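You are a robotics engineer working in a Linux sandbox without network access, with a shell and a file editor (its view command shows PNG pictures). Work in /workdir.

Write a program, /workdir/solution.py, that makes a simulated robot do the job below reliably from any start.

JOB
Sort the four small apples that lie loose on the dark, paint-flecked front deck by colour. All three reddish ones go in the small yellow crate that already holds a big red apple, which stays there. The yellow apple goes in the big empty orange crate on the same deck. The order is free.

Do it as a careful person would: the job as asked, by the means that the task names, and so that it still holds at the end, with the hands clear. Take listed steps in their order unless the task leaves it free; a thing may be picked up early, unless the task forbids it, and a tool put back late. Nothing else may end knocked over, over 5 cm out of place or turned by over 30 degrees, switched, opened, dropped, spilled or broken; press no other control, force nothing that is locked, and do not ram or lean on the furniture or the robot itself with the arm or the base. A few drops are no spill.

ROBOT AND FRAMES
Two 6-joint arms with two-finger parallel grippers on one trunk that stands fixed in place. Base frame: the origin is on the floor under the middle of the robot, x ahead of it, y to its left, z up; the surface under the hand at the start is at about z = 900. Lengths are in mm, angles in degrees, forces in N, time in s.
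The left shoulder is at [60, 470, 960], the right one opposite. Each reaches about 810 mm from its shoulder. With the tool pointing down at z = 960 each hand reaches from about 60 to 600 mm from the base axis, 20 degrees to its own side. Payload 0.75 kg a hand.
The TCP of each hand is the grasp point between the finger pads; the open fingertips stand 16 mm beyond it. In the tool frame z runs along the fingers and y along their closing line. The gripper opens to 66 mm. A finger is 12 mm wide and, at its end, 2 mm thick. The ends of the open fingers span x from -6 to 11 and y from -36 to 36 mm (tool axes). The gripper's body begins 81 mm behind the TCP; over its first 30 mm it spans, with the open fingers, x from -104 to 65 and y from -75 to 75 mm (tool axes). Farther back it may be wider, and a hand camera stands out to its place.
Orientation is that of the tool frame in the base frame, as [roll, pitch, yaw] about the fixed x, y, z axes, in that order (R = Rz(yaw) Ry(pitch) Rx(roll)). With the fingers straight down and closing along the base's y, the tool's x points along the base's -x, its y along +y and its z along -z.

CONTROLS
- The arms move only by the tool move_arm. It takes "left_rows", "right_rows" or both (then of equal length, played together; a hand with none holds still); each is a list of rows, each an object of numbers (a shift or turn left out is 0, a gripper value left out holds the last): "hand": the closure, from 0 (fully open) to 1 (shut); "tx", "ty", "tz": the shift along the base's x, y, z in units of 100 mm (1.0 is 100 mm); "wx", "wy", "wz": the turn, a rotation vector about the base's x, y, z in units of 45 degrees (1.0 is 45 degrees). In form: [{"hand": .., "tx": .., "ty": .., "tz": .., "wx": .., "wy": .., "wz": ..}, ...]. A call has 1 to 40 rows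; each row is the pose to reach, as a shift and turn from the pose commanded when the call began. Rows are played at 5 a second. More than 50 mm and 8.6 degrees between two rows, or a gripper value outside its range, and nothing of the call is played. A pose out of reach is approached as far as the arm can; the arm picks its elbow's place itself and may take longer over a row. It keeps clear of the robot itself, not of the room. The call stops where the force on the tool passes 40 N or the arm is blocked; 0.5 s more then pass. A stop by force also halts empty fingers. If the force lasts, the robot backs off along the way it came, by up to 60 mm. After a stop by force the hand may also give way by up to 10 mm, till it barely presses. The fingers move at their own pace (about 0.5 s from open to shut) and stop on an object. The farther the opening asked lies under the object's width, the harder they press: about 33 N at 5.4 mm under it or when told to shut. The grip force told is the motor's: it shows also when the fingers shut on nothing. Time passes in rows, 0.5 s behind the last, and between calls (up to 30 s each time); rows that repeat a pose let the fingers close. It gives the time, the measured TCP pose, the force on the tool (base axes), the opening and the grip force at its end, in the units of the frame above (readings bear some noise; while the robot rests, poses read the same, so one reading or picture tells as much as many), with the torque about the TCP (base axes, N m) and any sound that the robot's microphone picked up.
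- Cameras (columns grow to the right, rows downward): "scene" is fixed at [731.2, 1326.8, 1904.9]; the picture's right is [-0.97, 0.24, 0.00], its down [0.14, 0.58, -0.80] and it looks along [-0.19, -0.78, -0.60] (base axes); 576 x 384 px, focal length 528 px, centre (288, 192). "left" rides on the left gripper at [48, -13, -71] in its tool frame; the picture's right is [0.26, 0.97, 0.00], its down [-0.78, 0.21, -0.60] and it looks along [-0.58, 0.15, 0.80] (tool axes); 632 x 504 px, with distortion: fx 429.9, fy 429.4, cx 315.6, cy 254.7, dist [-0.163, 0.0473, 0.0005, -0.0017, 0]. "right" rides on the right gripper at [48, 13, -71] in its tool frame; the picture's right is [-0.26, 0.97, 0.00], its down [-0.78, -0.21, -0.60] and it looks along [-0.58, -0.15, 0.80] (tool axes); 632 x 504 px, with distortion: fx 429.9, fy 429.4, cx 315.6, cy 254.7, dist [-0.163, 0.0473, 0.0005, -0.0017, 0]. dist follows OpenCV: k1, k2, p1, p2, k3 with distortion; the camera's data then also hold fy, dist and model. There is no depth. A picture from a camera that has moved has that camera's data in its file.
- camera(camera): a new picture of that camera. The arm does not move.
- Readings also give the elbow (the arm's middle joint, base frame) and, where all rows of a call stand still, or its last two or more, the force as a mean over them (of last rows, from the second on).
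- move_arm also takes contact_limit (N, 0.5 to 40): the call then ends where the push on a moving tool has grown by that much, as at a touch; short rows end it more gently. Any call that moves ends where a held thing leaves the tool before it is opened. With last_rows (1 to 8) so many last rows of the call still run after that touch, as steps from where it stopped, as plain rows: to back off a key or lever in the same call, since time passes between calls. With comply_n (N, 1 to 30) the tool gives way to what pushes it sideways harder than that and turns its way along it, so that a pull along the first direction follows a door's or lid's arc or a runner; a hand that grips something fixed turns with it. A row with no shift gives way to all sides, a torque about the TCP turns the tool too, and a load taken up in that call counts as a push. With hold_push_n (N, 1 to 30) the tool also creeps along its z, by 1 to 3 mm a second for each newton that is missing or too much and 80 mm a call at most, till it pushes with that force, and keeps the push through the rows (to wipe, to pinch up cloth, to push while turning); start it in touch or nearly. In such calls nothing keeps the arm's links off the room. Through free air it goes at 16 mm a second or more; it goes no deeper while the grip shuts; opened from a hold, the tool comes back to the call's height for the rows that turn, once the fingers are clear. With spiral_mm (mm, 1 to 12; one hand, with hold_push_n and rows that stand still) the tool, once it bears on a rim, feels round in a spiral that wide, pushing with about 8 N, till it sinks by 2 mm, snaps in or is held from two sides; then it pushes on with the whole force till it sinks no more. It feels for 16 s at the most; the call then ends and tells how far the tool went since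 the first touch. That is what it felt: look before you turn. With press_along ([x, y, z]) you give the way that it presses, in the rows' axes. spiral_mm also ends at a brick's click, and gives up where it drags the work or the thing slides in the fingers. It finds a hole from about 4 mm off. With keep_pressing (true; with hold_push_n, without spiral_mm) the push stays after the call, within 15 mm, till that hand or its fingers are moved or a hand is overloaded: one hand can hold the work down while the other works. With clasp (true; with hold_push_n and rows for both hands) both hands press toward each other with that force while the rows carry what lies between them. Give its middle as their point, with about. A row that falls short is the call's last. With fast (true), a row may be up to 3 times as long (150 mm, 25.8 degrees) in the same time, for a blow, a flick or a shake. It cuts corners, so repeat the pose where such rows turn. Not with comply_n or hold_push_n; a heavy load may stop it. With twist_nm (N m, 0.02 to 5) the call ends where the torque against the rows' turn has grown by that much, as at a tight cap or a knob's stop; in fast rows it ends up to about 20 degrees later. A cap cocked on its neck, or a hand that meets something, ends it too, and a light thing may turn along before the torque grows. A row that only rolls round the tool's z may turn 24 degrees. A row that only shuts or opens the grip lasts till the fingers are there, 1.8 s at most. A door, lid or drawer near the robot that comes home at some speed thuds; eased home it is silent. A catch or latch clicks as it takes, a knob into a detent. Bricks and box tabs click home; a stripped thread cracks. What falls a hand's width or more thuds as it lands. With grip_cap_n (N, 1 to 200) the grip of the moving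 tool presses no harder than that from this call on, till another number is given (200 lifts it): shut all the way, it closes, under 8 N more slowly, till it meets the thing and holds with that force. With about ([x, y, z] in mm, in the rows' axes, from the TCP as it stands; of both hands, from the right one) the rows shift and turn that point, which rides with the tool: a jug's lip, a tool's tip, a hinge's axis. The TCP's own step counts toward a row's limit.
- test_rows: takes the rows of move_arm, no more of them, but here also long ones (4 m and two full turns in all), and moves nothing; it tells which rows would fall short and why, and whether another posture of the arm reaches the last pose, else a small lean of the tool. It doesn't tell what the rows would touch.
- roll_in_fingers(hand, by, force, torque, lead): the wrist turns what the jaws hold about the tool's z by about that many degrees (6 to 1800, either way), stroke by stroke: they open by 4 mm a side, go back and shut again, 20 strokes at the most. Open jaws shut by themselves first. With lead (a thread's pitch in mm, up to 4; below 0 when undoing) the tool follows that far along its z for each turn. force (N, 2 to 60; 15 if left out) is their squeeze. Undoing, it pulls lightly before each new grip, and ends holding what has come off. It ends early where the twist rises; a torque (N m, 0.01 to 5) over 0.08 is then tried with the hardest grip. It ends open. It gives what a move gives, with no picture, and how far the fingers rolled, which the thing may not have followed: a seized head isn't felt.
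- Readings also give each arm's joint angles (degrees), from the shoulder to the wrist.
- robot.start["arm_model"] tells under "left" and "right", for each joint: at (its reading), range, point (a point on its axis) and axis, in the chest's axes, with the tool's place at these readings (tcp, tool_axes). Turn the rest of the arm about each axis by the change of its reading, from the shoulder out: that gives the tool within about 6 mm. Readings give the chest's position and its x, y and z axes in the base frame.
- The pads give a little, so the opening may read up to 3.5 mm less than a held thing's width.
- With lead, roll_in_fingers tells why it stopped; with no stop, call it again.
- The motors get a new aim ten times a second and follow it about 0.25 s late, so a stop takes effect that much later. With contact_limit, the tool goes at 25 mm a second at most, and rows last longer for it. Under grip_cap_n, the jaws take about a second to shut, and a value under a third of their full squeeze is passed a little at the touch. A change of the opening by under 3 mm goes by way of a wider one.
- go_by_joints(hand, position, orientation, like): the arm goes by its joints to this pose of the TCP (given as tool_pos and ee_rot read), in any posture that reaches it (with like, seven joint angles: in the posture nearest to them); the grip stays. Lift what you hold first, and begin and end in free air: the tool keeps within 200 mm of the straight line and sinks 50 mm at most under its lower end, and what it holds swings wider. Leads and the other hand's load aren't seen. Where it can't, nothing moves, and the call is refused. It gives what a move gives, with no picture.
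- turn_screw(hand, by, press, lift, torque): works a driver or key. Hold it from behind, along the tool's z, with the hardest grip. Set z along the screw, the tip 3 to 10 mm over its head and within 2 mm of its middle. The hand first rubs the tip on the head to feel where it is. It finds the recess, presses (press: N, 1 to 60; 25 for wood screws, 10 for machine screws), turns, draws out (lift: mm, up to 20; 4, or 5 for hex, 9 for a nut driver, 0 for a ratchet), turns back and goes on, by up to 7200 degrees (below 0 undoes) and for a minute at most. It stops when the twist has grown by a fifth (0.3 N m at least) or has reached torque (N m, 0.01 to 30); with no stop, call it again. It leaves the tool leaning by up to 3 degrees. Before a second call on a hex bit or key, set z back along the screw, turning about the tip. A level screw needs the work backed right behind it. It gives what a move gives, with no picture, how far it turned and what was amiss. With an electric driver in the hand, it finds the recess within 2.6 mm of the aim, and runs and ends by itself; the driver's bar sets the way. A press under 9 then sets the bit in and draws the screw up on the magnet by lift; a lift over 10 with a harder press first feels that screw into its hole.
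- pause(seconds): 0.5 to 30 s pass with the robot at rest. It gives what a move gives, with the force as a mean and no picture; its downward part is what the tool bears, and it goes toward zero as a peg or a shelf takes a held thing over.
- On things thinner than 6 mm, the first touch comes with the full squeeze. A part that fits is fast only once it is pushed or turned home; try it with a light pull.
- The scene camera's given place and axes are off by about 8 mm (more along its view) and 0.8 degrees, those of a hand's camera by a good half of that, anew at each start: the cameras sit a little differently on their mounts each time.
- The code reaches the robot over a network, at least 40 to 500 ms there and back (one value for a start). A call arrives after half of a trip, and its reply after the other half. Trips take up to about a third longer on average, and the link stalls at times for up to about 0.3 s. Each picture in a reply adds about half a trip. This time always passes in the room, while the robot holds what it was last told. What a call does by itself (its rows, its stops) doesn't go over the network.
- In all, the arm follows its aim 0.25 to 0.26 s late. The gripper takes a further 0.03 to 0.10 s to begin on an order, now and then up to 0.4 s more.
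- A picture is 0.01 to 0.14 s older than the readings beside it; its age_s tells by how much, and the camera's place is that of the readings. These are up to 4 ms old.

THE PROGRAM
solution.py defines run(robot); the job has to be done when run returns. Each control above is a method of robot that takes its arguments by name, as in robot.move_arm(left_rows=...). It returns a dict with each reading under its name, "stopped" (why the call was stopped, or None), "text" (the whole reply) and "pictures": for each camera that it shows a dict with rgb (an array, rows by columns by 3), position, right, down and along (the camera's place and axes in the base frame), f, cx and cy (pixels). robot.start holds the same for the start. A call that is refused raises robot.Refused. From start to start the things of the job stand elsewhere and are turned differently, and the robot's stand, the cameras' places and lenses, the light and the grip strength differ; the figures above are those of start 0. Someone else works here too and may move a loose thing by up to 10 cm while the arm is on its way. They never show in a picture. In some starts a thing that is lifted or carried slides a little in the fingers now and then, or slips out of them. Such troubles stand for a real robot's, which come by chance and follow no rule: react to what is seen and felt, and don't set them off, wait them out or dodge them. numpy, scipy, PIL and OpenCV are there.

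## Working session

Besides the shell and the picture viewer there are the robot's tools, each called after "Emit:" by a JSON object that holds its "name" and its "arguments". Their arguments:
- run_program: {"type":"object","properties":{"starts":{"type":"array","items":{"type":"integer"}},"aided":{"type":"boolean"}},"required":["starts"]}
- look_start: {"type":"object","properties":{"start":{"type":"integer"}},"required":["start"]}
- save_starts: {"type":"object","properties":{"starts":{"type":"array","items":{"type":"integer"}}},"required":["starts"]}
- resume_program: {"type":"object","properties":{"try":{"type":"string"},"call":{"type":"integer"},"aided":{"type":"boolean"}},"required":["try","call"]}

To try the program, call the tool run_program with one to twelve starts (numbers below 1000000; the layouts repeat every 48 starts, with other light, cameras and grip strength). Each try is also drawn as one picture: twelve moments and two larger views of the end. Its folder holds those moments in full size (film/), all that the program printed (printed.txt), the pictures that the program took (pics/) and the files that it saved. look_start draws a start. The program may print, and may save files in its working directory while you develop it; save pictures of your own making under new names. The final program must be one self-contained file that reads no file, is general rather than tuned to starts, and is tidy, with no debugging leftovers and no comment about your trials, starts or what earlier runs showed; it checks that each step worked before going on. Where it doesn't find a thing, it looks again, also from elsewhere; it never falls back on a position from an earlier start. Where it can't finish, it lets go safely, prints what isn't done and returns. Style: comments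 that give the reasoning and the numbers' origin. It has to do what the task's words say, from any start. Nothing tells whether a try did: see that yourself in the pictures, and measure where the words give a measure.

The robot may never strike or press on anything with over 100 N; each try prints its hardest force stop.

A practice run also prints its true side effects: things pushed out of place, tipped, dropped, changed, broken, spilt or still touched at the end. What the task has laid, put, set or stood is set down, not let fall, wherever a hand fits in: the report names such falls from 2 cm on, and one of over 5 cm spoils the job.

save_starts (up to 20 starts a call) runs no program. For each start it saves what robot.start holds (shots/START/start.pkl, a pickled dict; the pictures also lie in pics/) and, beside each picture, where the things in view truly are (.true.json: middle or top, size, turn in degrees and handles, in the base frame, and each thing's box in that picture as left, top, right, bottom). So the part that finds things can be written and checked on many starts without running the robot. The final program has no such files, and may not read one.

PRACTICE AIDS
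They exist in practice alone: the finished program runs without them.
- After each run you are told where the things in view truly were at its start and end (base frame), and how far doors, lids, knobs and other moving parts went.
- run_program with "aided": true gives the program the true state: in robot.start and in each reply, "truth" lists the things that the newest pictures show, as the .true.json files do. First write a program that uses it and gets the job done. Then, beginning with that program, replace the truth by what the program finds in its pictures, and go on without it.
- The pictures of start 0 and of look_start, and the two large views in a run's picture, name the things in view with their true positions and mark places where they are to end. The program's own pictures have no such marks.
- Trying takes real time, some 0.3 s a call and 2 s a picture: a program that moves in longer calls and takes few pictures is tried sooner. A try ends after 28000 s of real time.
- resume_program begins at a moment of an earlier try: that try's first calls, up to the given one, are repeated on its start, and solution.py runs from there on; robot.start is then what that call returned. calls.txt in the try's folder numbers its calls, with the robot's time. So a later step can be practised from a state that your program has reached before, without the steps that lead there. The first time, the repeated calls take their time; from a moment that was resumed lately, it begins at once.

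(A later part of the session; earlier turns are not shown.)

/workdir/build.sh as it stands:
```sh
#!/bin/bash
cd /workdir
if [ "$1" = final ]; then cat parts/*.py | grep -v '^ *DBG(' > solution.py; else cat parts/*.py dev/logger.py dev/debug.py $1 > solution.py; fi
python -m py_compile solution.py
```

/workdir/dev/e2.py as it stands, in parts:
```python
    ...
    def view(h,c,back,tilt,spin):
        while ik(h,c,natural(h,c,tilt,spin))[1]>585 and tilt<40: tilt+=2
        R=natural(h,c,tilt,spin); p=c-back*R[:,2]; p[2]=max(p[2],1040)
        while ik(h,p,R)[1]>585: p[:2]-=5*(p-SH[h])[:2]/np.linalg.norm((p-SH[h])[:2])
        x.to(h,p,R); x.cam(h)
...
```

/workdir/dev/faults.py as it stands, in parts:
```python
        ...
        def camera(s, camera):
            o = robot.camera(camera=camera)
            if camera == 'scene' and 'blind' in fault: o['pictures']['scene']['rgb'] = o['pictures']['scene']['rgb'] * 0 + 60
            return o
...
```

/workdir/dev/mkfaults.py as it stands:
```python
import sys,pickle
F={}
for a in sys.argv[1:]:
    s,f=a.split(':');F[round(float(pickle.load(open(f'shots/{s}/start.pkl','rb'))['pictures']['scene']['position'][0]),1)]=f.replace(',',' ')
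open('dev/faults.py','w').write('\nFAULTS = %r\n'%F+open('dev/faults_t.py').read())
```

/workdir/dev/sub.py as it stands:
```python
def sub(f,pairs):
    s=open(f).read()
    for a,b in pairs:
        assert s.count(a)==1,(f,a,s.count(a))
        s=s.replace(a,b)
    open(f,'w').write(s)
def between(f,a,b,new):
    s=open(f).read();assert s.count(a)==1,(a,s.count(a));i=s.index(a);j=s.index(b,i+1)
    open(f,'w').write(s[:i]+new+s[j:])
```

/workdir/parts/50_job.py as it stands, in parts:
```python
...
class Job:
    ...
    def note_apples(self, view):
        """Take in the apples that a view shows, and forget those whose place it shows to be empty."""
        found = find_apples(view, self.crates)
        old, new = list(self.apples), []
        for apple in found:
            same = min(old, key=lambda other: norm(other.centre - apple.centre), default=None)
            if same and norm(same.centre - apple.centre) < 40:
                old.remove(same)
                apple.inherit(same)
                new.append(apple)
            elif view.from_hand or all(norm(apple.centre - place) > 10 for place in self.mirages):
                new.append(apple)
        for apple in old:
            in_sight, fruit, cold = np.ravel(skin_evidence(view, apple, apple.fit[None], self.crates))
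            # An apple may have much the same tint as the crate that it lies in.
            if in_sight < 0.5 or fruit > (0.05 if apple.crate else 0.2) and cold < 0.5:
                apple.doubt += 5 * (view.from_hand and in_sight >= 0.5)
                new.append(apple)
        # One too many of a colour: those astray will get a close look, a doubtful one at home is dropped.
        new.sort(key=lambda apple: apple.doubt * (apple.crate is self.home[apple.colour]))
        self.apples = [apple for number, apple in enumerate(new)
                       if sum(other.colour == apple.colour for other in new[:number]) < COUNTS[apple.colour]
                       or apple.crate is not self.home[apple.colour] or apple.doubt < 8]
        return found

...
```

Emit:
{"name": "run_program", "arguments": {"starts": [50,96,99,101,103,104,106,98,112], "aided": true}}

```text
start 50: the program ran to its end; ended at 398 s after 164 calls; force stops 0; side effects: none; picture: runs/015_start50/film.png
truly, at the start (base frame, mm): undersized apple middle [412.0, -70.0, 929.0], turned 116.0 degrees; yellow picking crate middle [610.0, -170.0, 942.0], turned 90.0 degrees; undersized apple middle [394.0, -277.0, 929.0], turned -156.0 degrees; undersized apple middle [417.0, -163.0, 931.0], turned 174.0 degrees; undersized apple middle [408.0, 43.0, 927.0], turned 99.0 degrees; crate middle [635.0, 339.0, 950.0], turned 173.0 degrees; apple middle [660.0, -271.0, 945.0], turned 90.0 degrees
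truly, at the end (base frame, mm): undersized apple middle [562.0, -241.0, 936.0], turned 70.0 degrees; yellow picking crate middle [610.0, -170.0, 942.0], turned 90.0 degrees; undersized apple middle [590.0, -185.0, 936.0], turned -139.0 degrees; undersized apple middle [578.0, -100.0, 938.0], turned -147.0 degrees; undersized apple middle [574.0, 395.0, 934.0], turned 149.0 degrees; crate middle [635.0, 339.0, 950.0], turned 173.0 degrees; apple middle [660.0, -271.0, 945.0], turned 90.0 degrees
FAULT ['none']
the apple has slid by 6 mm in the fingers
All four apples are sorted.

start 96: the program ran to its end; ended at 418 s after 182 calls; force stops 0; side effects: none; picture: runs/015_start96/film.png
truly, at the start (base frame, mm): undersized apple middle [488.0, -71.0, 929.0], turned 29.0 degrees; yellow picking crate middle [685.0, -170.0, 942.0], turned 90.0 degrees; undersized apple middle [484.0, -260.0, 929.0], turned -157.0 degrees; undersized apple middle [490.0, -160.0, 931.0], turned 176.0 degrees; undersized apple middle [516.0, 41.0, 927.0], turned -10.0 degrees; crate middle [557.0, 407.0, 950.0], turned -53.0 degrees; apple middle [735.0, -271.0, 945.0], turned 90.0 degrees
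truly, at the end (base frame, mm): undersized apple middle [631.0, -248.0, 936.0], turned -28.0 degrees; yellow picking crate middle [685.0, -170.0, 942.0], turned 90.0 degrees; undersized apple middle [604.0, 300.0, 934.0], turned 0.0 degrees; crate middle [557.0, 407.0, 950.0], turned -53.0 degrees; apple middle [735.0, -271.0, 945.0], turned 90.0 degrees
FAULT ['weak_lift']
the apple has slid by 6 mm in the fingers
Not done: a red apple wasn't found; a red apple wasn't found.

start 99: the program ran to its end; ended at 379 s after 164 calls; force stops 0; side effects: none; picture: runs/015_start99/film.png
truly, at the start (base frame, mm): undersized apple middle [451.0, -64.0, 929.0], turned 80.0 degrees; yellow picking crate middle [661.0, -170.0, 942.0], turned 90.0 degrees; undersized apple middle [468.0, -305.0, 929.0], turned 118.0 degrees; undersized apple middle [443.0, -171.0, 931.0], turned -17.0 degrees; undersized apple middle [460.0, 60.0, 927.0], turned 65.0 degrees; crate middle [624.0, 315.0, 950.0], turned 3.0 degrees; apple middle [711.0, -271.0, 945.0], turned 90.0 degrees
truly, at the end (base frame, mm): undersized apple middle [597.0, -248.0, 936.0], turned 31.0 degrees; yellow picking crate middle [661.0, -170.0, 942.0], turned 90.0 degrees; undersized apple middle [680.0, -180.0, 936.0], turned 112.0 degrees; undersized apple middle [615.0, -170.0, 938.0], turned 25.0 degrees; undersized apple middle [460.0, 284.0, 934.0], turned -54.0 degrees; crate middle [624.0, 315.0, 950.0], turned 3.0 degrees; apple middle [711.0, -271.0, 945.0], turned 90.0 degrees
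FAULT ['weak_carry']
the apple has slid by 6 mm in the fingers
All four apples are sorted.

start 101: the program ran to its end; ended at 440 s after 169 calls; force stops 0; side effects: none; picture: runs/015_start101/film.png
truly, at the start (base frame, mm): undersized apple middle [389.0, -129.0, 929.0], turned -7.0 degrees; yellow picking crate middle [646.0, -222.0, 942.0], turned 28.0 degrees; undersized apple middle [377.0, -338.0, 929.0], turned 174.0 degrees; undersized apple middle [378.0, -224.0, 931.0], turned 51.0 degrees; undersized apple middle [370.0, -40.0, 927.0], turned 42.0 degrees; crate middle [622.0, 347.0, 950.0], turned 136.0 degrees; apple middle [580.0, -313.0, 945.0], turned 28.0 degrees
truly, at the end (base frame, mm): undersized apple middle [552.0, -206.0, 936.0], turned -110.0 degrees; yellow picking crate middle [646.0, -222.0, 942.0], turned 28.0 degrees; undersized apple middle [677.0, -240.0, 936.0], turned 172.0 degrees; undersized apple middle [620.0, -187.0, 938.0], turned 84.0 degrees; undersized apple middle [578.0, 396.0, 934.0], turned 87.0 degrees; crate middle [622.0, 347.0, 950.0], turned 136.0 degrees; apple middle [580.0, -313.0, 945.0], turned 28.0 degrees
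FAULT ['open_lift']
the apple has slid by 11 mm in the fingers
the apple has slid by 15 mm in the fingers
All four apples are sorted.

start 103: the program ran to its end; ended at 567 s after 223 calls; force stops 0; side effects: none; picture: runs/015_start103/film.png
truly, at the start (base frame, mm): undersized apple middle [404.0, -74.0, 929.0], turned 179.0 degrees; yellow picking crate middle [600.0, -161.0, 942.0], turned 90.0 degrees; undersized apple middle [403.0, -283.0, 929.0], turned 67.0 degrees; undersized apple middle [416.0, -168.0, 931.0], turned 43.0 degrees; undersized apple middle [398.0, 14.0, 927.0], turned -160.0 degrees; crate middle [612.0, 305.0, 950.0], turned -10.0 degrees; apple middle [650.0, -262.0, 945.0], turned 90.0 degrees
truly, at the end (base frame, mm): undersized apple middle [577.0, -217.0, 935.0], turned 94.0 degrees; yellow picking crate middle [600.0, -161.0, 942.0], turned 90.0 degrees; undersized apple middle [541.0, -138.0, 936.0], turned 48.0 degrees; undersized apple middle [629.0, -158.0, 938.0], turned 46.0 degrees; undersized apple middle [630.0, 331.0, 934.0], turned -153.0 degrees; crate middle [612.0, 305.0, 950.0], turned -10.0 degrees; apple middle [650.0, -262.0, 945.0], turned 90.0 degrees
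FAULT ['open_carry']
the fingers are empty
the yellow apple slipped out of the fingers
the fingers are empty
the red apple slipped out of the fingers
All four apples are sorted.

start 104: the program ran to its end; ended at 421 s after 174 calls; force stops 0; side effects: none; picture: runs/015_start104/film.png
truly, at the start (base frame, mm): undersized apple middle [419.0, -142.0, 929.0], turned 174.0 degrees; yellow picking crate middle [633.0, -220.0, 942.0], turned 90.0 degrees; undersized apple middle [447.0, -335.0, 929.0], turned 140.0 degrees; undersized apple middle [423.0, -232.0, 931.0], turned -2.0 degrees; undersized apple middle [426.0, -55.0, 927.0], turned -30.0 degrees; crate middle [571.0, 394.0, 950.0], turned -158.0 degrees; apple middle [683.0, -321.0, 945.0], turned 90.0 degrees
truly, at the end (base frame, mm): undersized apple middle [571.0, -295.0, 936.0], turned 128.0 degrees; yellow picking crate middle [633.0, -220.0, 942.0], turned 90.0 degrees; undersized apple middle [619.0, -149.0, 936.0], turned 168.0 degrees; undersized apple middle [621.0, -230.0, 938.0], turned 69.0 degrees; undersized apple middle [495.0, 323.0, 934.0], turned 7.0 degrees; crate middle [571.0, 394.0, 950.0], turned -158.0 degrees; apple middle [683.0, -321.0, 945.0], turned 90.0 degrees
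FAULT ['crate', 'jam']
the place for the apple isn't as it was
the place for the apple isn't as it was
All four apples are sorted.

start 106: the program ran to its end; ended at 576 s after 193 calls; force stops 0; side effects: none; picture: runs/015_start106/film.png
truly, at the start (base frame, mm): undersized apple middle [436.0, -87.0, 929.0], turned 2.0 degrees; yellow picking crate middle [644.0, -174.0, 942.0], turned 90.0 degrees; undersized apple middle [438.0, -266.0, 929.0], turned 71.0 degrees; undersized apple middle [445.0, -178.0, 931.0], turned -78.0 degrees; undersized apple middle [453.0, 25.0, 927.0], turned 111.0 degrees; crate middle [602.0, 374.0, 950.0], turned -72.0 degrees; apple middle [695.0, -274.0, 945.0], turned 90.0 degrees
truly, at the end (base frame, mm): undersized apple middle [579.0, -246.0, 936.0], turned 41.0 degrees; yellow picking crate middle [644.0, -174.0, 942.0], turned 90.0 degrees; undersized apple middle [639.0, -186.0, 936.0], turned 72.0 degrees; undersized apple middle [604.0, -119.0, 938.0], turned -153.0 degrees; undersized apple middle [600.0, 266.0, 934.0], turned 138.0 degrees; crate middle [602.0, 374.0, 950.0], turned -72.0 degrees; apple middle [695.0, -274.0, 945.0], turned 90.0 degrees
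FAULT ['shift']
the apple isn't where it was
the apple isn't where it was
the apple isn't where it was
the apple isn't where it was
the apple isn't where it was
All four apples are sorted.

start 98: the program ran to its end; ended at 447 s after 186 calls; force stops 0; side effects: none; picture: runs/015_start98/film.png
truly, at the start (base frame, mm): undersized apple middle [412.0, -70.0, 929.0], turned 116.0 degrees; yellow picking crate middle [610.0, -170.0, 942.0], turned 90.0 degrees; undersized apple middle [394.0, -277.0, 929.0], turned -156.0 degrees; undersized apple middle [417.0, -163.0, 931.0], turned 174.0 degrees; undersized apple middle [408.0, 43.0, 927.0], turned 99.0 degrees; crate middle [635.0, 339.0, 950.0], turned 173.0 degrees; apple middle [660.0, -271.0, 945.0], turned 90.0 degrees
truly, at the end (base frame, mm): undersized apple middle [564.0, -244.0, 936.0], turned 99.0 degrees; yellow picking crate middle [610.0, -170.0, 942.0], turned 90.0 degrees; undersized apple middle [590.0, -169.0, 936.0], turned -131.0 degrees; undersized apple middle [639.0, -105.0, 938.0], turned -119.0 degrees; undersized apple middle [507.0, 311.0, 934.0], turned 125.0 degrees; crate middle [635.0, 339.0, 950.0], turned 173.0 degrees; apple middle [660.0, -271.0, 945.0], turned 90.0 degrees
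FAULT ['relay']
All four apples are sorted.

start 112: the program ran to its end; ended at 228 s after 97 calls; force stops 0; side effects: none; picture: runs/015_start112/film.png
truly, at the start (base frame, mm): undersized apple middle [442.0, -183.0, 929.0], turned -160.0 degrees; yellow picking crate middle [623.0, -270.0, 942.0], turned 90.0 degrees; undersized apple middle [420.0, -394.0, 929.0], turned 58.0 degrees; undersized apple middle [437.0, -283.0, 931.0], turned 131.0 degrees; undersized apple middle [430.0, -76.0, 927.0], turned 29.0 degrees; crate middle [585.0, 398.0, 950.0], turned -2.0 degrees; apple middle [673.0, -371.0, 945.0], turned 90.0 degrees
truly, at the end (base frame, mm): undersized apple middle [442.0, -183.0, 929.0], turned -160.0 degrees; yellow picking crate middle [623.0, -270.0, 942.0], turned 90.0 degrees; undersized apple middle [420.0, -394.0, 929.0], turned 58.0 degrees; undersized apple middle [437.0, -283.0, 931.0], turned 131.0 degrees; undersized apple middle [430.0, -76.0, 927.0], turned 29.0 degrees; crate middle [585.0, 398.0, 950.0], turned -2.0 degrees; apple middle [673.0, -371.0, 945.0], turned 90.0 degrees
FAULT ['blind']
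Not done: a red apple wasn't found; a red apple wasn't found; a red apple wasn't found; a yellow apple wasn't found; a big apple wasn't found.
```

```bash
cd /workdir && cut -c1-230 runs/015_start96/dbg.txt; echo; cut -c1-230 runs/015_start112/dbg.txt; grep -h -E "short|STOP" runs/015*/dbg.txt | cut -c1-150
```

```text
#28 align 0y:27/27 0o:33/33 1y:24/24 2y:30/33 3y:28/28 4y:24/25 5o:29/29 6y:16/18 6o:22/22 7y:23/23 7o:7/7 8o:23/23
#28 recheck 0.2 0.2
#28 calib [ 0.   0.  -0.4 -0.5  0.9  0.7 -0.1 -0.9 -1.  -0.3 -0.1  0. ] [ 0.4 -0.1 -0.1 -1.6  0.2 -1.4  0.2  2.1  1.3 -0.3 -0.2 -0. ] [array([ 684.4, -172.1,   89.9]), array([557.1, 406.5, 127.3])] TRUE [0.6 2.1 0.1] [-0.1  0.5 -0
#29 map r[490. -69.  32.]±6 r[ 483. -261.   32.]±5 r[ 488. -164.   33.]±5 y[513.  42.  30.]±8 b@y[ 741. -273.   42.]±8
#32 plan left yellow [515.   40.9  29.4] 30.1 snug False slant 1.9 cost 0.3 0.6 q [-45.  44.  50.   5.  64. -14.] TRUE 58.0 [1.  0.1 0.6] narrow@94
#38   seen [ 4.1 -1.  56.9] 28.9 91.6 8.4 room 15.3 off [-0.1  1.1 -1. ]
#40   seen [ 3.3 -0.2 35.1] 28.4 93.9 6.1 room 15.3 off [-0.1  0.5 -1.1]
#43   grip 54.7 [-1.9  0.2 -3.1] [ 0.3 -1.   5.6]
#44   held  RELERR [ 7.8 -2.   1.4] tilt 4
#49   put 0.7 gap 19.3 19.3 spot [602.2 299.  934. ] tip 0.4 lean 22.6 q [-17.  30.  74.  -1.  53.   2.] 238.5 54.0
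#50   hover [-0.3  1.7 -1.6]
#52   down  [ 0.2  1.6 -1.8] [ 2.3 -1.9  4.9] 54.0 RELERR [ 2.2 -0.5  2.8] tilt 2
#58 map r[491. -87.  28.]±7 r[ 483. -261.   32.]±5 r[ 488. -164.   33.]±5 y@o[603. 301.  29.]±4 b@y[ 741. -273.   42.]±8
#62 plan right red [487.5 -72.3  31.9] 31.1 snug False slant 4.9 cost 1.2 0.5 q [ 42.  38.  59.   3.  67. 164.] TRUE 60.0 [0.5 1.3 0.3] narrow@88
#67   seen [ 3.1  1.9 56.4] 32.1 100.0 0.0 room 17.3 off [-1.7  0.4 -1.4]
#69   seen [ 2.9  1.3 35.2] 32.4 100.0 0.0 room 17.3 off [-1.2  0.6 -0.6]
#72   grip 55.1 [-0.  -0.8 -0.1] [2.1 2.2 8.2]
#73   held  RELERR [-1.2  1.6 -0.1] tilt 0
#81   put 0.7 gap 16.2 16.2 spot [ 638.9 -244.8  935. ] tip 1.4 lean 17.9 q [  24.   48.   40.   -8.   76. -155.] 165.0 53.2
#81 SETBACK the apple has slid by 6 mm in the fingers [ 625.  -247.1 1043.4] [-30.1 -12.7 -13.1] 53.2
#85   put 2.1 gap 12.5 12.3 spot [ 631.8 -255.2  935.9] tip 1.1 lean 17.0 q [  24.   48.   42.   -9.   77. -154.] 170.1 53.2
#86   hover [-0.3  0.3 -2.5]
#88   down  [-2.1  0.7 -0.6] [-18.7  -7.3   0.3] 52.1 RELERR [0.3 3.2 1.7] tilt 5
#95 map r[ 482. -264.   30.]±6 r[ 487. -161.   33.]±3 r@y[ 632. -251.   31.]±4 y@o[603. 301.  29.]±4 b@y[ 739. -274.   42.]±8
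#98 plan right red [ 481.5 -262.1   32.8] 31.5 snug False slant 1.1 cost 4.9 2.3 q [ 26.   6. 118.  -1.  16.  12.] TRUE 61.0 [ 2.5  2.1 -0.5] narrow@52
#104   seen [-1.4 -0.1 62.6] 33.1 100.0 0.0 room 17.6 off [-0.1  0.   1.1]
#106   seen [ 3.3 -0.3 37.5] 33.3 99.4 0.6 room 17.6 off [-0.7  0.1  1.6]
#109   grip 57.8 [ 1.   0.3 -0.6] [5.5 1.6 8. ]
#110   held  RELERR [-3.6 -2.7 -0. ] tilt 1
#116   put 2.4 gap 14.2 14.3 spot [ 695.9 -101.6  935.3] tip 12.5 lean 52.7 q [30. 54. 41.  3. 32.  9.] 134.5 57.0
#117   hover [-0.6 -0.5 -6.4]
#119   down  [-0.9 -0.3  3.2] [-17.7 -10.1   0.2] 57.0 RELERR [-4.8 -2.8 -0.5] tilt 14
#125 map r[ 487. -161.   33.]±3 r@y[ 632. -251.   31.]±4 y@o[603. 301.  29.]±4 b@y[ 739. -274.   42.]±8
#127 plan right red [ 487.3 -163.    32.7] 33.9 snug True slant 0.7 cost 2.2 1.5 q [ 48.  30.  78. -38.  67.  91.] TRUE 66.0 [2.7 3.  1.6] narrow@64
#133   seen [ 2.7 -0.3 58.1] 32.5 99.2 0.8 room 20.8 off [-2.7  1.7 -0.1]
#135   seen [ 1.   0.1 37.7] 32.5 98.3 1.7 room 20.8 off [-2.3  1.2  0.3]
#138   grip 64.2 [ 1.2 -1.3  1.7] [1.2 2.9 8.1]
#139   held  RELERR [6.6 0.2 1.8] tilt 4
#145   put 1.1 gap 16.8 16.8 spot [ 693.7 -168.4  937.5] tip 7.2 lean 43.1 q [ 24.  49.  44.   8.  44. -10.] 155.2 64.2
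#146   hover [ 0.4 -0.7 -3.9]
#148   down  [-0.8 -0.4  0.3] [6.2 3.3 7. ] 64.2 RELERR [4.2 5.3 2.1] tilt 11
#151   loose? 57.0
#156 map r@y[ 632. -251.   31.]±4 y@o[603. 301.  29.]±4 b@y[ 739. -274.   42.]±8
#159 map r@y[ 632. -251.   31.]±4 y@o[603. 301.  29.]±4 b@y[ 739. -274.   42.]±8
#163 map r@y[ 632. -251.   31.]±4 y@o[603. 301.  29.]±4 b@y[ 739. -274.   42.]±8
#166 map r@y[ 632. -251.   31.]±4 y@o[603. 301.  29.]±4 b@y[ 739. -274.   42.]±8
#170 map r@y[ 632. -251.   31.]±4 y@o[603. 301.  29.]±4 b@y[ 739. -274.   42.]±8
#173 map r@y[ 632. -251.   31.]±4 y@o[603. 301.  29.]±4 b@y[ 739. -274.   42.]±8
#177 map r@y[ 632. -251.   31.]±4 y@o[603. 301.  29.]±4 b@y[ 739. -274.   42.]±8
#180 map r@y[ 632. -251.   31.]±4 y@o[603. 301.  29.]±4 b@y[ 739. -274.   42.]±8
#180 real time 777.4

#73 align 1y:19/20 2y:39/39 3y:31/32 4y:26/29 5o:21/21 6y:8/8 6o:18/18 7o:17/18 8o:18/20
#73 recheck 0.2 0.2
#73 calib [ 0.3 -0.3  0.4 -1.7 -1.1 -1.9 -1.2  0.8  0.6 -0.3 -0.2 -0. ] [-0.4  0.1  0.   1.6  1.3  1.3  1.1 -1.5  3.  -0.1  0.   0. ] [array([ 626.2, -273. ,   89.6]), array([579.8, 398.4,  -2.7])] TRUE [-3.2  3.   0.4] [ 5.2 -0.4
#74 map
#76 map
#80 map
#83 map
#87 map
#90 map
#94 map
#97 map
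#97 real time 288.7
#97   short 7.2 [-1.8 -1.5 -6.8] [27.9 40.4 46.2 -0.  89.5 89.5]
#81   short 7.7 [-0.1 -1.   7.6] [-55.   46.3  44.5  10.7  68.4 -32.1]
#126   short 7.0 [0.  0.6 7. ] [ 27.4  47.7  41.5   7.8  65.1 -25.1]
#168   short 7.2 [0.4 1.1 7.1] [ 31.   17.2  94.7  18.8  52.5 126. ]
#149   short 7.3 [ 0.6 -0.7 -7.2] [ 31.9  46.2  41.2 -12.   71.   34.7]
```

View /workdir/runs/015_start96/film.png

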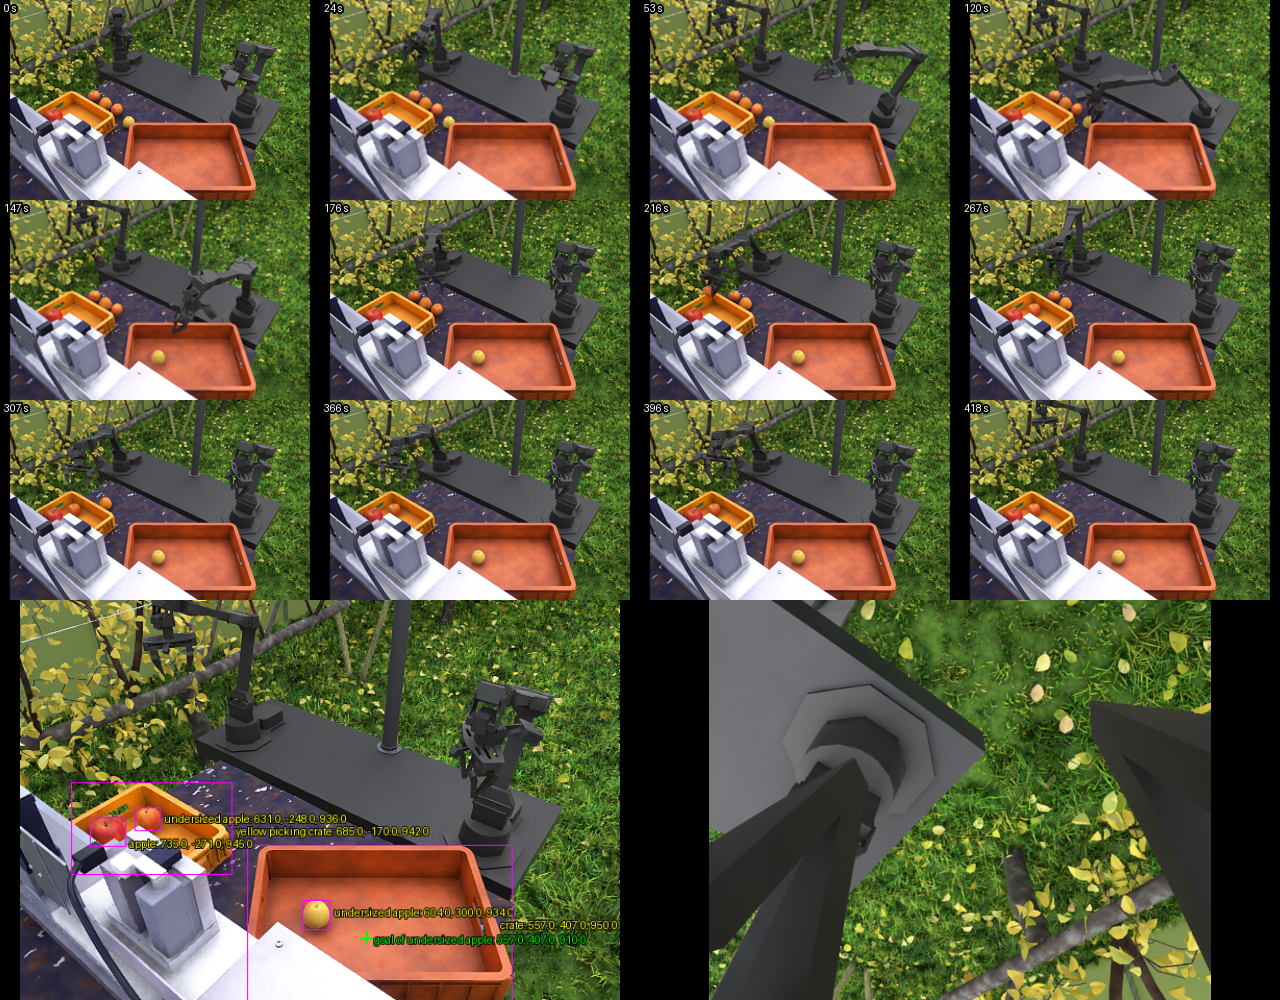

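```bash
cd /workdir && python - <<'EOF'
import sys,json;sys.path.insert(0,'dev')
from sub import *
f='parts/50_job.py'
sub(f,[('''        """Take in the apples that a view shows, and forget those whose place it shows to be empty."""
''','''        """Take in the apples that a view shows, and forget those whose place it shows to be empty.

        Only a hand's view can show that: the machine or leaves may hide an apple from the scene camera.
        """
'''),
('''            # An apple may have much the same tint as the crate that it lies in.
            if in_sight < 0.5 or fruit > (0.05 if apple.crate else 0.2) and cold < 0.5:
                apple.doubt += 5 * (view.from_hand and in_sight >= 0.5)
                new.append(apple)
''','''            missed = view.from_hand and in_sight >= 0.5
            apple.doubt += 5 * missed
            # An apple may have much the same tint as the crate that it lies in.
            if not missed or fruit > (0.05 if apple.crate else 0.2) and cold < 0.5:
                new.append(apple)
''')])
EOF
python dev/mkfaults.py 96:none 112:blind 106:shift 97:none 100:none 102:none 105:none 107:none 109:none 111:none 115:none 113:blind,open_carry && ./build.sh dev/faults.py
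```

```text
(no output)
```

Emit:
{"name": "run_program", "arguments": {"starts": [96,112,106,97,100,102,105,107,109,111,115,113], "aided": true}}

```text
start 96: the program ran to its end; ended at 355 s after 158 calls; force stops 0; side effects: none; picture: runs/016_start96/film.png
truly, at the start (base frame, mm): undersized apple middle [488.0, -71.0, 929.0], turned 29.0 degrees; yellow picking crate middle [685.0, -170.0, 942.0], turned 90.0 degrees; undersized apple middle [484.0, -260.0, 929.0], turned -157.0 degrees; undersized apple middle [490.0, -160.0, 931.0], turned 176.0 degrees; undersized apple middle [516.0, 41.0, 927.0], turned -10.0 degrees; crate middle [557.0, 407.0, 950.0], turned -53.0 degrees; apple middle [735.0, -271.0, 945.0], turned 90.0 degrees
truly, at the end (base frame, mm): undersized apple middle [641.0, -245.0, 936.0], turned -31.0 degrees; yellow picking crate middle [685.0, -170.0, 942.0], turned 90.0 degrees; undersized apple middle [644.0, -162.0, 938.0], turned -150.0 degrees; undersized apple middle [580.0, 382.0, 934.0], turned 15.0 degrees; crate middle [557.0, 407.0, 950.0], turned -53.0 degrees; apple middle [735.0, -271.0, 945.0], turned 90.0 degrees
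FAULT ['none']
All four apples are sorted.

start 112: the program ran to its end; ended at 427 s after 198 calls; force stops 0; side effects: none; picture: runs/016_start112/film.png
truly, at the start (base frame, mm): undersized apple middle [442.0, -183.0, 929.0], turned -160.0 degrees; yellow picking crate middle [623.0, -270.0, 942.0], turned 90.0 degrees; undersized apple middle [420.0, -394.0, 929.0], turned 58.0 degrees; undersized apple middle [437.0, -283.0, 931.0], turned 131.0 degrees; undersized apple middle [430.0, -76.0, 927.0], turned 29.0 degrees; crate middle [585.0, 398.0, 950.0], turned -2.0 degrees; apple middle [673.0, -371.0, 945.0], turned 90.0 degrees
truly, at the end (base frame, mm): undersized apple middle [591.0, -342.0, 936.0], turned 157.0 degrees; yellow picking crate middle [623.0, -270.0, 942.0], turned 90.0 degrees; undersized apple middle [559.0, -275.0, 936.0], turned 43.0 degrees; undersized apple middle [661.0, -183.0, 938.0], turned -138.0 degrees; undersized apple middle [576.0, 374.0, 934.0], turned 76.0 degrees; crate middle [585.0, 398.0, 950.0], turned -2.0 degrees; apple middle [673.0, -371.0, 945.0], turned 90.0 degrees
FAULT ['blind']
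All four apples are sorted.

start 106: the program ran to its end; ended at 565 s after 193 calls; force stops 0; side effects: none; picture: runs/016_start106/film.png
truly, at the start (base frame, mm): undersized apple middle [436.0, -87.0, 929.0], turned 2.0 degrees; yellow picking crate middle [644.0, -174.0, 942.0], turned 90.0 degrees; undersized apple middle [438.0, -266.0, 929.0], turned 71.0 degrees; undersized apple middle [445.0, -178.0, 931.0], turned -78.0 degrees; undersized apple middle [453.0, 25.0, 927.0], turned 111.0 degrees; crate middle [602.0, 374.0, 950.0], turned -72.0 degrees; apple middle [695.0, -274.0, 945.0], turned 90.0 degrees
truly, at the end (base frame, mm): undersized apple middle [605.0, -262.0, 936.0], turned 26.0 degrees; yellow picking crate middle [644.0, -174.0, 942.0], turned 90.0 degrees; undersized apple middle [600.0, -185.0, 936.0], turned 159.0 degrees; undersized apple middle [653.0, -102.0, 938.0], turned -119.0 degrees; undersized apple middle [536.0, 443.0, 934.0], turned 147.0 degrees; crate middle [602.0, 374.0, 950.0], turned -72.0 degrees; apple middle [695.0, -274.0, 945.0], turned 90.0 degrees
FAULT ['shift']
the apple isn't where it was
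the apple isn't where it was
the apple isn't where it was
the apple isn't where it was
the apple isn't where it was
All four apples are sorted.

start 97: the program ran to its end; ended at 592 s after 262 calls; force stops 4, the hardest at 40 N; side effects: none; picture: runs/016_start97/film.png
truly, at the start (base frame, mm): undersized apple middle [502.0, -78.0, 929.0], turned 161.0 degrees; yellow picking crate middle [729.0, -170.0, 942.0], turned 90.0 degrees; undersized apple middle [502.0, -302.0, 929.0], turned -71.0 degrees; undersized apple middle [532.0, -169.0, 931.0], turned 6.0 degrees; undersized apple middle [517.0, 39.0, 927.0], turned -83.0 degrees; crate middle [646.0, 463.0, 950.0], turned -179.0 degrees; apple middle [779.0, -271.0, 945.0], turned 90.0 degrees
truly, at the end (base frame, mm): undersized apple middle [671.0, -146.0, 936.0], turned 171.0 degrees; yellow picking crate middle [729.0, -170.0, 942.0], turned 90.0 degrees; undersized apple middle [689.0, -228.0, 936.0], turned -136.0 degrees; undersized apple middle [750.0, -191.0, 938.0], turned 6.0 degrees; undersized apple middle [574.0, 392.0, 934.0], turned -49.0 degrees; crate middle [646.0, 463.0, 950.0], turned -179.0 degrees; apple middle [779.0, -271.0, 945.0], turned 90.0 degrees
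FAULT ['none']
the right hand ends 15 mm from its aim
the right hand ends 14 mm from its aim
the right hand ends 11 mm from its aim
the right hand ends 11 mm from its aim
the right hand ends 11 mm from its aim
the right hand ends 11 mm from its aim
the right hand ends 11 mm from its aim
the right hand ends 12 mm from its aim
the apple has slid by 6 mm in the fingers
All four apples are sorted.

start 100: the program ran to its end; ended at 440 s after 165 calls; force stops 0; side effects: none; picture: runs/016_start100/film.png
truly, at the start (base frame, mm): undersized apple middle [417.0, -137.0, 929.0], turned 103.0 degrees; yellow picking crate middle [722.0, -198.0, 942.0], turned 55.0 degrees; undersized apple middle [444.0, -309.0, 929.0], turned 99.0 degrees; undersized apple middle [452.0, -222.0, 931.0], turned 90.0 degrees; undersized apple middle [425.0, -40.0, 927.0], turned -138.0 degrees; crate middle [663.0, 356.0, 950.0], turned 71.0 degrees; apple middle [705.0, -309.0, 945.0], turned 55.0 degrees
truly, at the end (base frame, mm): undersized apple middle [722.0, -206.0, 936.0], turned 79.0 degrees; yellow picking crate middle [722.0, -198.0, 942.0], turned 55.0 degrees; undersized apple middle [665.0, -150.0, 936.0], turned 66.0 degrees; undersized apple middle [645.0, -239.0, 938.0], turned 3.0 degrees; undersized apple middle [619.0, 264.0, 934.0], turned -113.0 degrees; crate middle [663.0, 356.0, 950.0], turned 70.0 degrees; apple middle [705.0, -309.0, 945.0], turned 55.0 degrees
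FAULT ['none']
All four apples are sorted.

start 102: the program ran to its end; ended at 431 s after 164 calls; force stops 0; side effects: none; picture: runs/016_start102/film.png
truly, at the start (base frame, mm): undersized apple middle [497.0, -171.0, 929.0], turned 73.0 degrees; yellow picking crate middle [729.0, -227.0, 942.0], turned 71.0 degrees; undersized apple middle [490.0, -381.0, 929.0], turned 90.0 degrees; undersized apple middle [470.0, -287.0, 931.0], turned 160.0 degrees; undersized apple middle [501.0, -46.0, 927.0], turned 70.0 degrees; crate middle [480.0, 249.0, 950.0], turned -10.0 degrees; apple middle [743.0, -338.0, 945.0], turned 71.0 degrees
truly, at the end (base frame, mm): undersized apple middle [740.0, -242.0, 936.0], turned 25.0 degrees; yellow picking crate middle [729.0, -227.0, 942.0], turned 71.0 degrees; undersized apple middle [677.0, -188.0, 936.0], turned 108.0 degrees; undersized apple middle [680.0, -288.0, 938.0], turned -170.0 degrees; undersized apple middle [533.0, 207.0, 934.0], turned 73.0 degrees; crate middle [480.0, 249.0, 950.0], turned -10.0 degrees; apple middle [743.0, -338.0, 945.0], turned 71.0 degrees
FAULT ['none']
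All four apples are sorted.

start 105: the program ran to its end; ended at 370 s after 161 calls; force stops 0; side effects: none; picture: runs/016_start105/film.png
truly, at the start (base frame, mm): undersized apple middle [400.0, 7.0, 929.0], turned 53.0 degrees; yellow picking crate middle [683.0, -96.0, 942.0], turned 33.0 degrees; undersized apple middle [416.0, -212.0, 929.0], turned 148.0 degrees; undersized apple middle [407.0, -111.0, 931.0], turned -62.0 degrees; undersized apple middle [406.0, 128.0, 927.0], turned 128.0 degrees; crate middle [624.0, 473.0, 950.0], turned -100.0 degrees; apple middle [626.0, -193.0, 945.0], turned 33.0 degrees
truly, at the end (base frame, mm): undersized apple middle [697.0, -77.0, 936.0], turned 24.0 degrees; yellow picking crate middle [683.0, -96.0, 942.0], turned 33.0 degrees; undersized apple middle [633.0, -89.0, 936.0], turned 162.0 degrees; undersized apple middle [569.0, -115.0, 938.0], turned -116.0 degrees; undersized apple middle [591.0, 389.0, 934.0], turned 157.0 degrees; crate middle [624.0, 473.0, 950.0], turned -100.0 degrees; apple middle [626.0, -193.0, 945.0], turned 33.0 degrees
FAULT ['none']
All four apples are sorted.

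start 107: the program ran to its end; ended at 371 s after 163 calls; force stops 0; side effects: none; picture: runs/016_start107/film.png
truly, at the start (base frame, mm): undersized apple middle [462.0, -11.0, 929.0], turned 83.0 degrees; yellow picking crate middle [692.0, -120.0, 942.0], turned 90.0 degrees; undersized apple middle [454.0, -257.0, 929.0], turned 21.0 degrees; undersized apple middle [465.0, -125.0, 931.0], turned 145.0 degrees; undersized apple middle [484.0, 97.0, 927.0], turned 56.0 degrees; crate middle [664.0, 383.0, 950.0], turned 0.0 degrees; apple middle [742.0, -221.0, 945.0], turned 90.0 degrees
truly, at the end (base frame, mm): undersized apple middle [700.0, -128.0, 936.0], turned 86.0 degrees; yellow picking crate middle [692.0, -120.0, 942.0], turned 90.0 degrees; undersized apple middle [619.0, -80.0, 935.0], turned -65.0 degrees; undersized apple middle [644.0, -182.0, 938.0], turned 30.0 degrees; undersized apple middle [596.0, 448.0, 934.0], turned 100.0 degrees; crate middle [664.0, 383.0, 950.0], turned 0.0 degrees; apple middle [742.0, -221.0, 945.0], turned 90.0 degrees
FAULT ['none']
All four apples are sorted.

start 109: the program ran to its end; ended at 413 s after 162 calls; force stops 0; side effects: none; picture: runs/016_start109/film.png
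truly, at the start (base frame, mm): undersized apple middle [408.0, -17.0, 929.0], turned 148.0 degrees; yellow picking crate middle [675.0, -106.0, 942.0], turned 56.0 degrees; undersized apple middle [407.0, -218.0, 929.0], turned -135.0 degrees; undersized apple middle [416.0, -117.0, 931.0], turned 88.0 degrees; undersized apple middle [403.0, 96.0, 927.0], turned 64.0 degrees; crate middle [634.0, 393.0, 950.0], turned 169.0 degrees; apple middle [660.0, -217.0, 945.0], turned 56.0 degrees
truly, at the end (base frame, mm): undersized apple middle [696.0, -91.0, 934.0], turned 134.0 degrees; yellow picking crate middle [675.0, -106.0, 942.0], turned 56.0 degrees; undersized apple middle [632.0, -103.0, 936.0], turned -14.0 degrees; undersized apple middle [584.0, -163.0, 938.0], turned 87.0 degrees; undersized apple middle [577.0, 462.0, 934.0], turned 106.0 degrees; crate middle [634.0, 393.0, 950.0], turned 169.0 degrees; apple middle [660.0, -217.0, 945.0], turned 56.0 degrees
FAULT ['none']
All four apples are sorted.

start 111: the program ran to its end; ended at 416 s after 166 calls; force stops 0; side effects: none; picture: runs/016_start111/film.png
truly, at the start (base frame, mm): undersized apple middle [495.0, -14.0, 929.0], turned 61.0 degrees; yellow picking crate middle [710.0, -120.0, 942.0], turned 90.0 degrees; undersized apple middle [521.0, -243.0, 929.0], turned 32.0 degrees; undersized apple middle [489.0, -134.0, 931.0], turned 79.0 degrees; undersized apple middle [510.0, 119.0, 927.0], turned 81.0 degrees; crate middle [518.0, 360.0, 950.0], turned 2.0 degrees; apple middle [760.0, -221.0, 945.0], turned 90.0 degrees
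truly, at the end (base frame, mm): undersized apple middle [637.0, -126.0, 936.0], turned 72.0 degrees; yellow picking crate middle [710.0, -120.0, 942.0], turned 90.0 degrees; undersized apple middle [725.0, -110.0, 936.0], turned 32.0 degrees; undersized apple middle [665.0, -210.0, 938.0], turned 26.0 degrees; undersized apple middle [421.0, 321.0, 934.0], turned -52.0 degrees; crate middle [518.0, 360.0, 950.0], turned 2.0 degrees; apple middle [760.0, -221.0, 945.0], turned 90.0 degrees
FAULT ['none']
the apple has slid by 4 mm in the fingers
All four apples are sorted.

start 115: the program ran to its end; ended at 443 s after 166 calls; force stops 0; side effects: none; picture: runs/016_start115/film.png
truly, at the start (base frame, mm): undersized apple middle [340.0, 54.0, 929.0], turned -37.0 degrees; yellow picking crate middle [634.0, -20.0, 942.0], turned 49.0 degrees; undersized apple middle [344.0, -186.0, 929.0], turned 87.0 degrees; undersized apple middle [367.0, -67.0, 931.0], turned 11.0 degrees; undersized apple middle [363.0, 152.0, 927.0], turned -149.0 degrees; crate middle [518.0, 483.0, 950.0], turned 170.0 degrees; apple middle [605.0, -129.0, 945.0], turned 49.0 degrees
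truly, at the end (base frame, mm): undersized apple middle [658.0, 5.0, 936.0], turned -62.0 degrees; yellow picking crate middle [634.0, -20.0, 942.0], turned 49.0 degrees; undersized apple middle [589.0, -5.0, 936.0], turned 111.0 degrees; undersized apple middle [536.0, -70.0, 938.0], turned 76.0 degrees; undersized apple middle [413.0, 461.0, 934.0], turned -83.0 degrees; crate middle [518.0, 483.0, 950.0], turned 170.0 degrees; apple middle [605.0, -129.0, 945.0], turned 49.0 degrees
FAULT ['none']
All four apples are sorted.

start 113: the program ran to its end; ended at 648 s after 301 calls; force stops 0; side effects: none; picture: runs/016_start113/film.png
truly, at the start (base frame, mm): undersized apple middle [372.0, -90.0, 929.0], turned -127.0 degrees; yellow picking crate middle [624.0, -153.0, 942.0], turned 80.0 degrees; undersized apple middle [377.0, -268.0, 929.0], turned 109.0 degrees; undersized apple middle [399.0, -180.0, 931.0], turned 90.0 degrees; undersized apple middle [410.0, 26.0, 927.0], turned 52.0 degrees; crate middle [501.0, 366.0, 950.0], turned -163.0 degrees; apple middle [656.0, -261.0, 945.0], turned 80.0 degrees
truly, at the end (base frame, mm): undersized apple middle [555.0, -211.0, 936.0], turned 160.0 degrees; yellow picking crate middle [625.0, -153.0, 942.0], turned 80.0 degrees; undersized apple middle [660.0, -71.0, 936.0], turned 72.0 degrees; undersized apple middle [614.0, -162.0, 938.0], turned 76.0 degrees; undersized apple middle [475.0, 299.0, 934.0], turned -75.0 degrees; crate middle [501.0, 366.0, 950.0], turned -163.0 degrees; apple middle [656.0, -261.0, 945.0], turned 80.0 degrees
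FAULT ['blind', 'open_carry']
the fingers are empty
the yellow apple slipped out of the fingers
the fingers are empty
the yellow apple slipped out of the fingers
All four apples are sorted.
```

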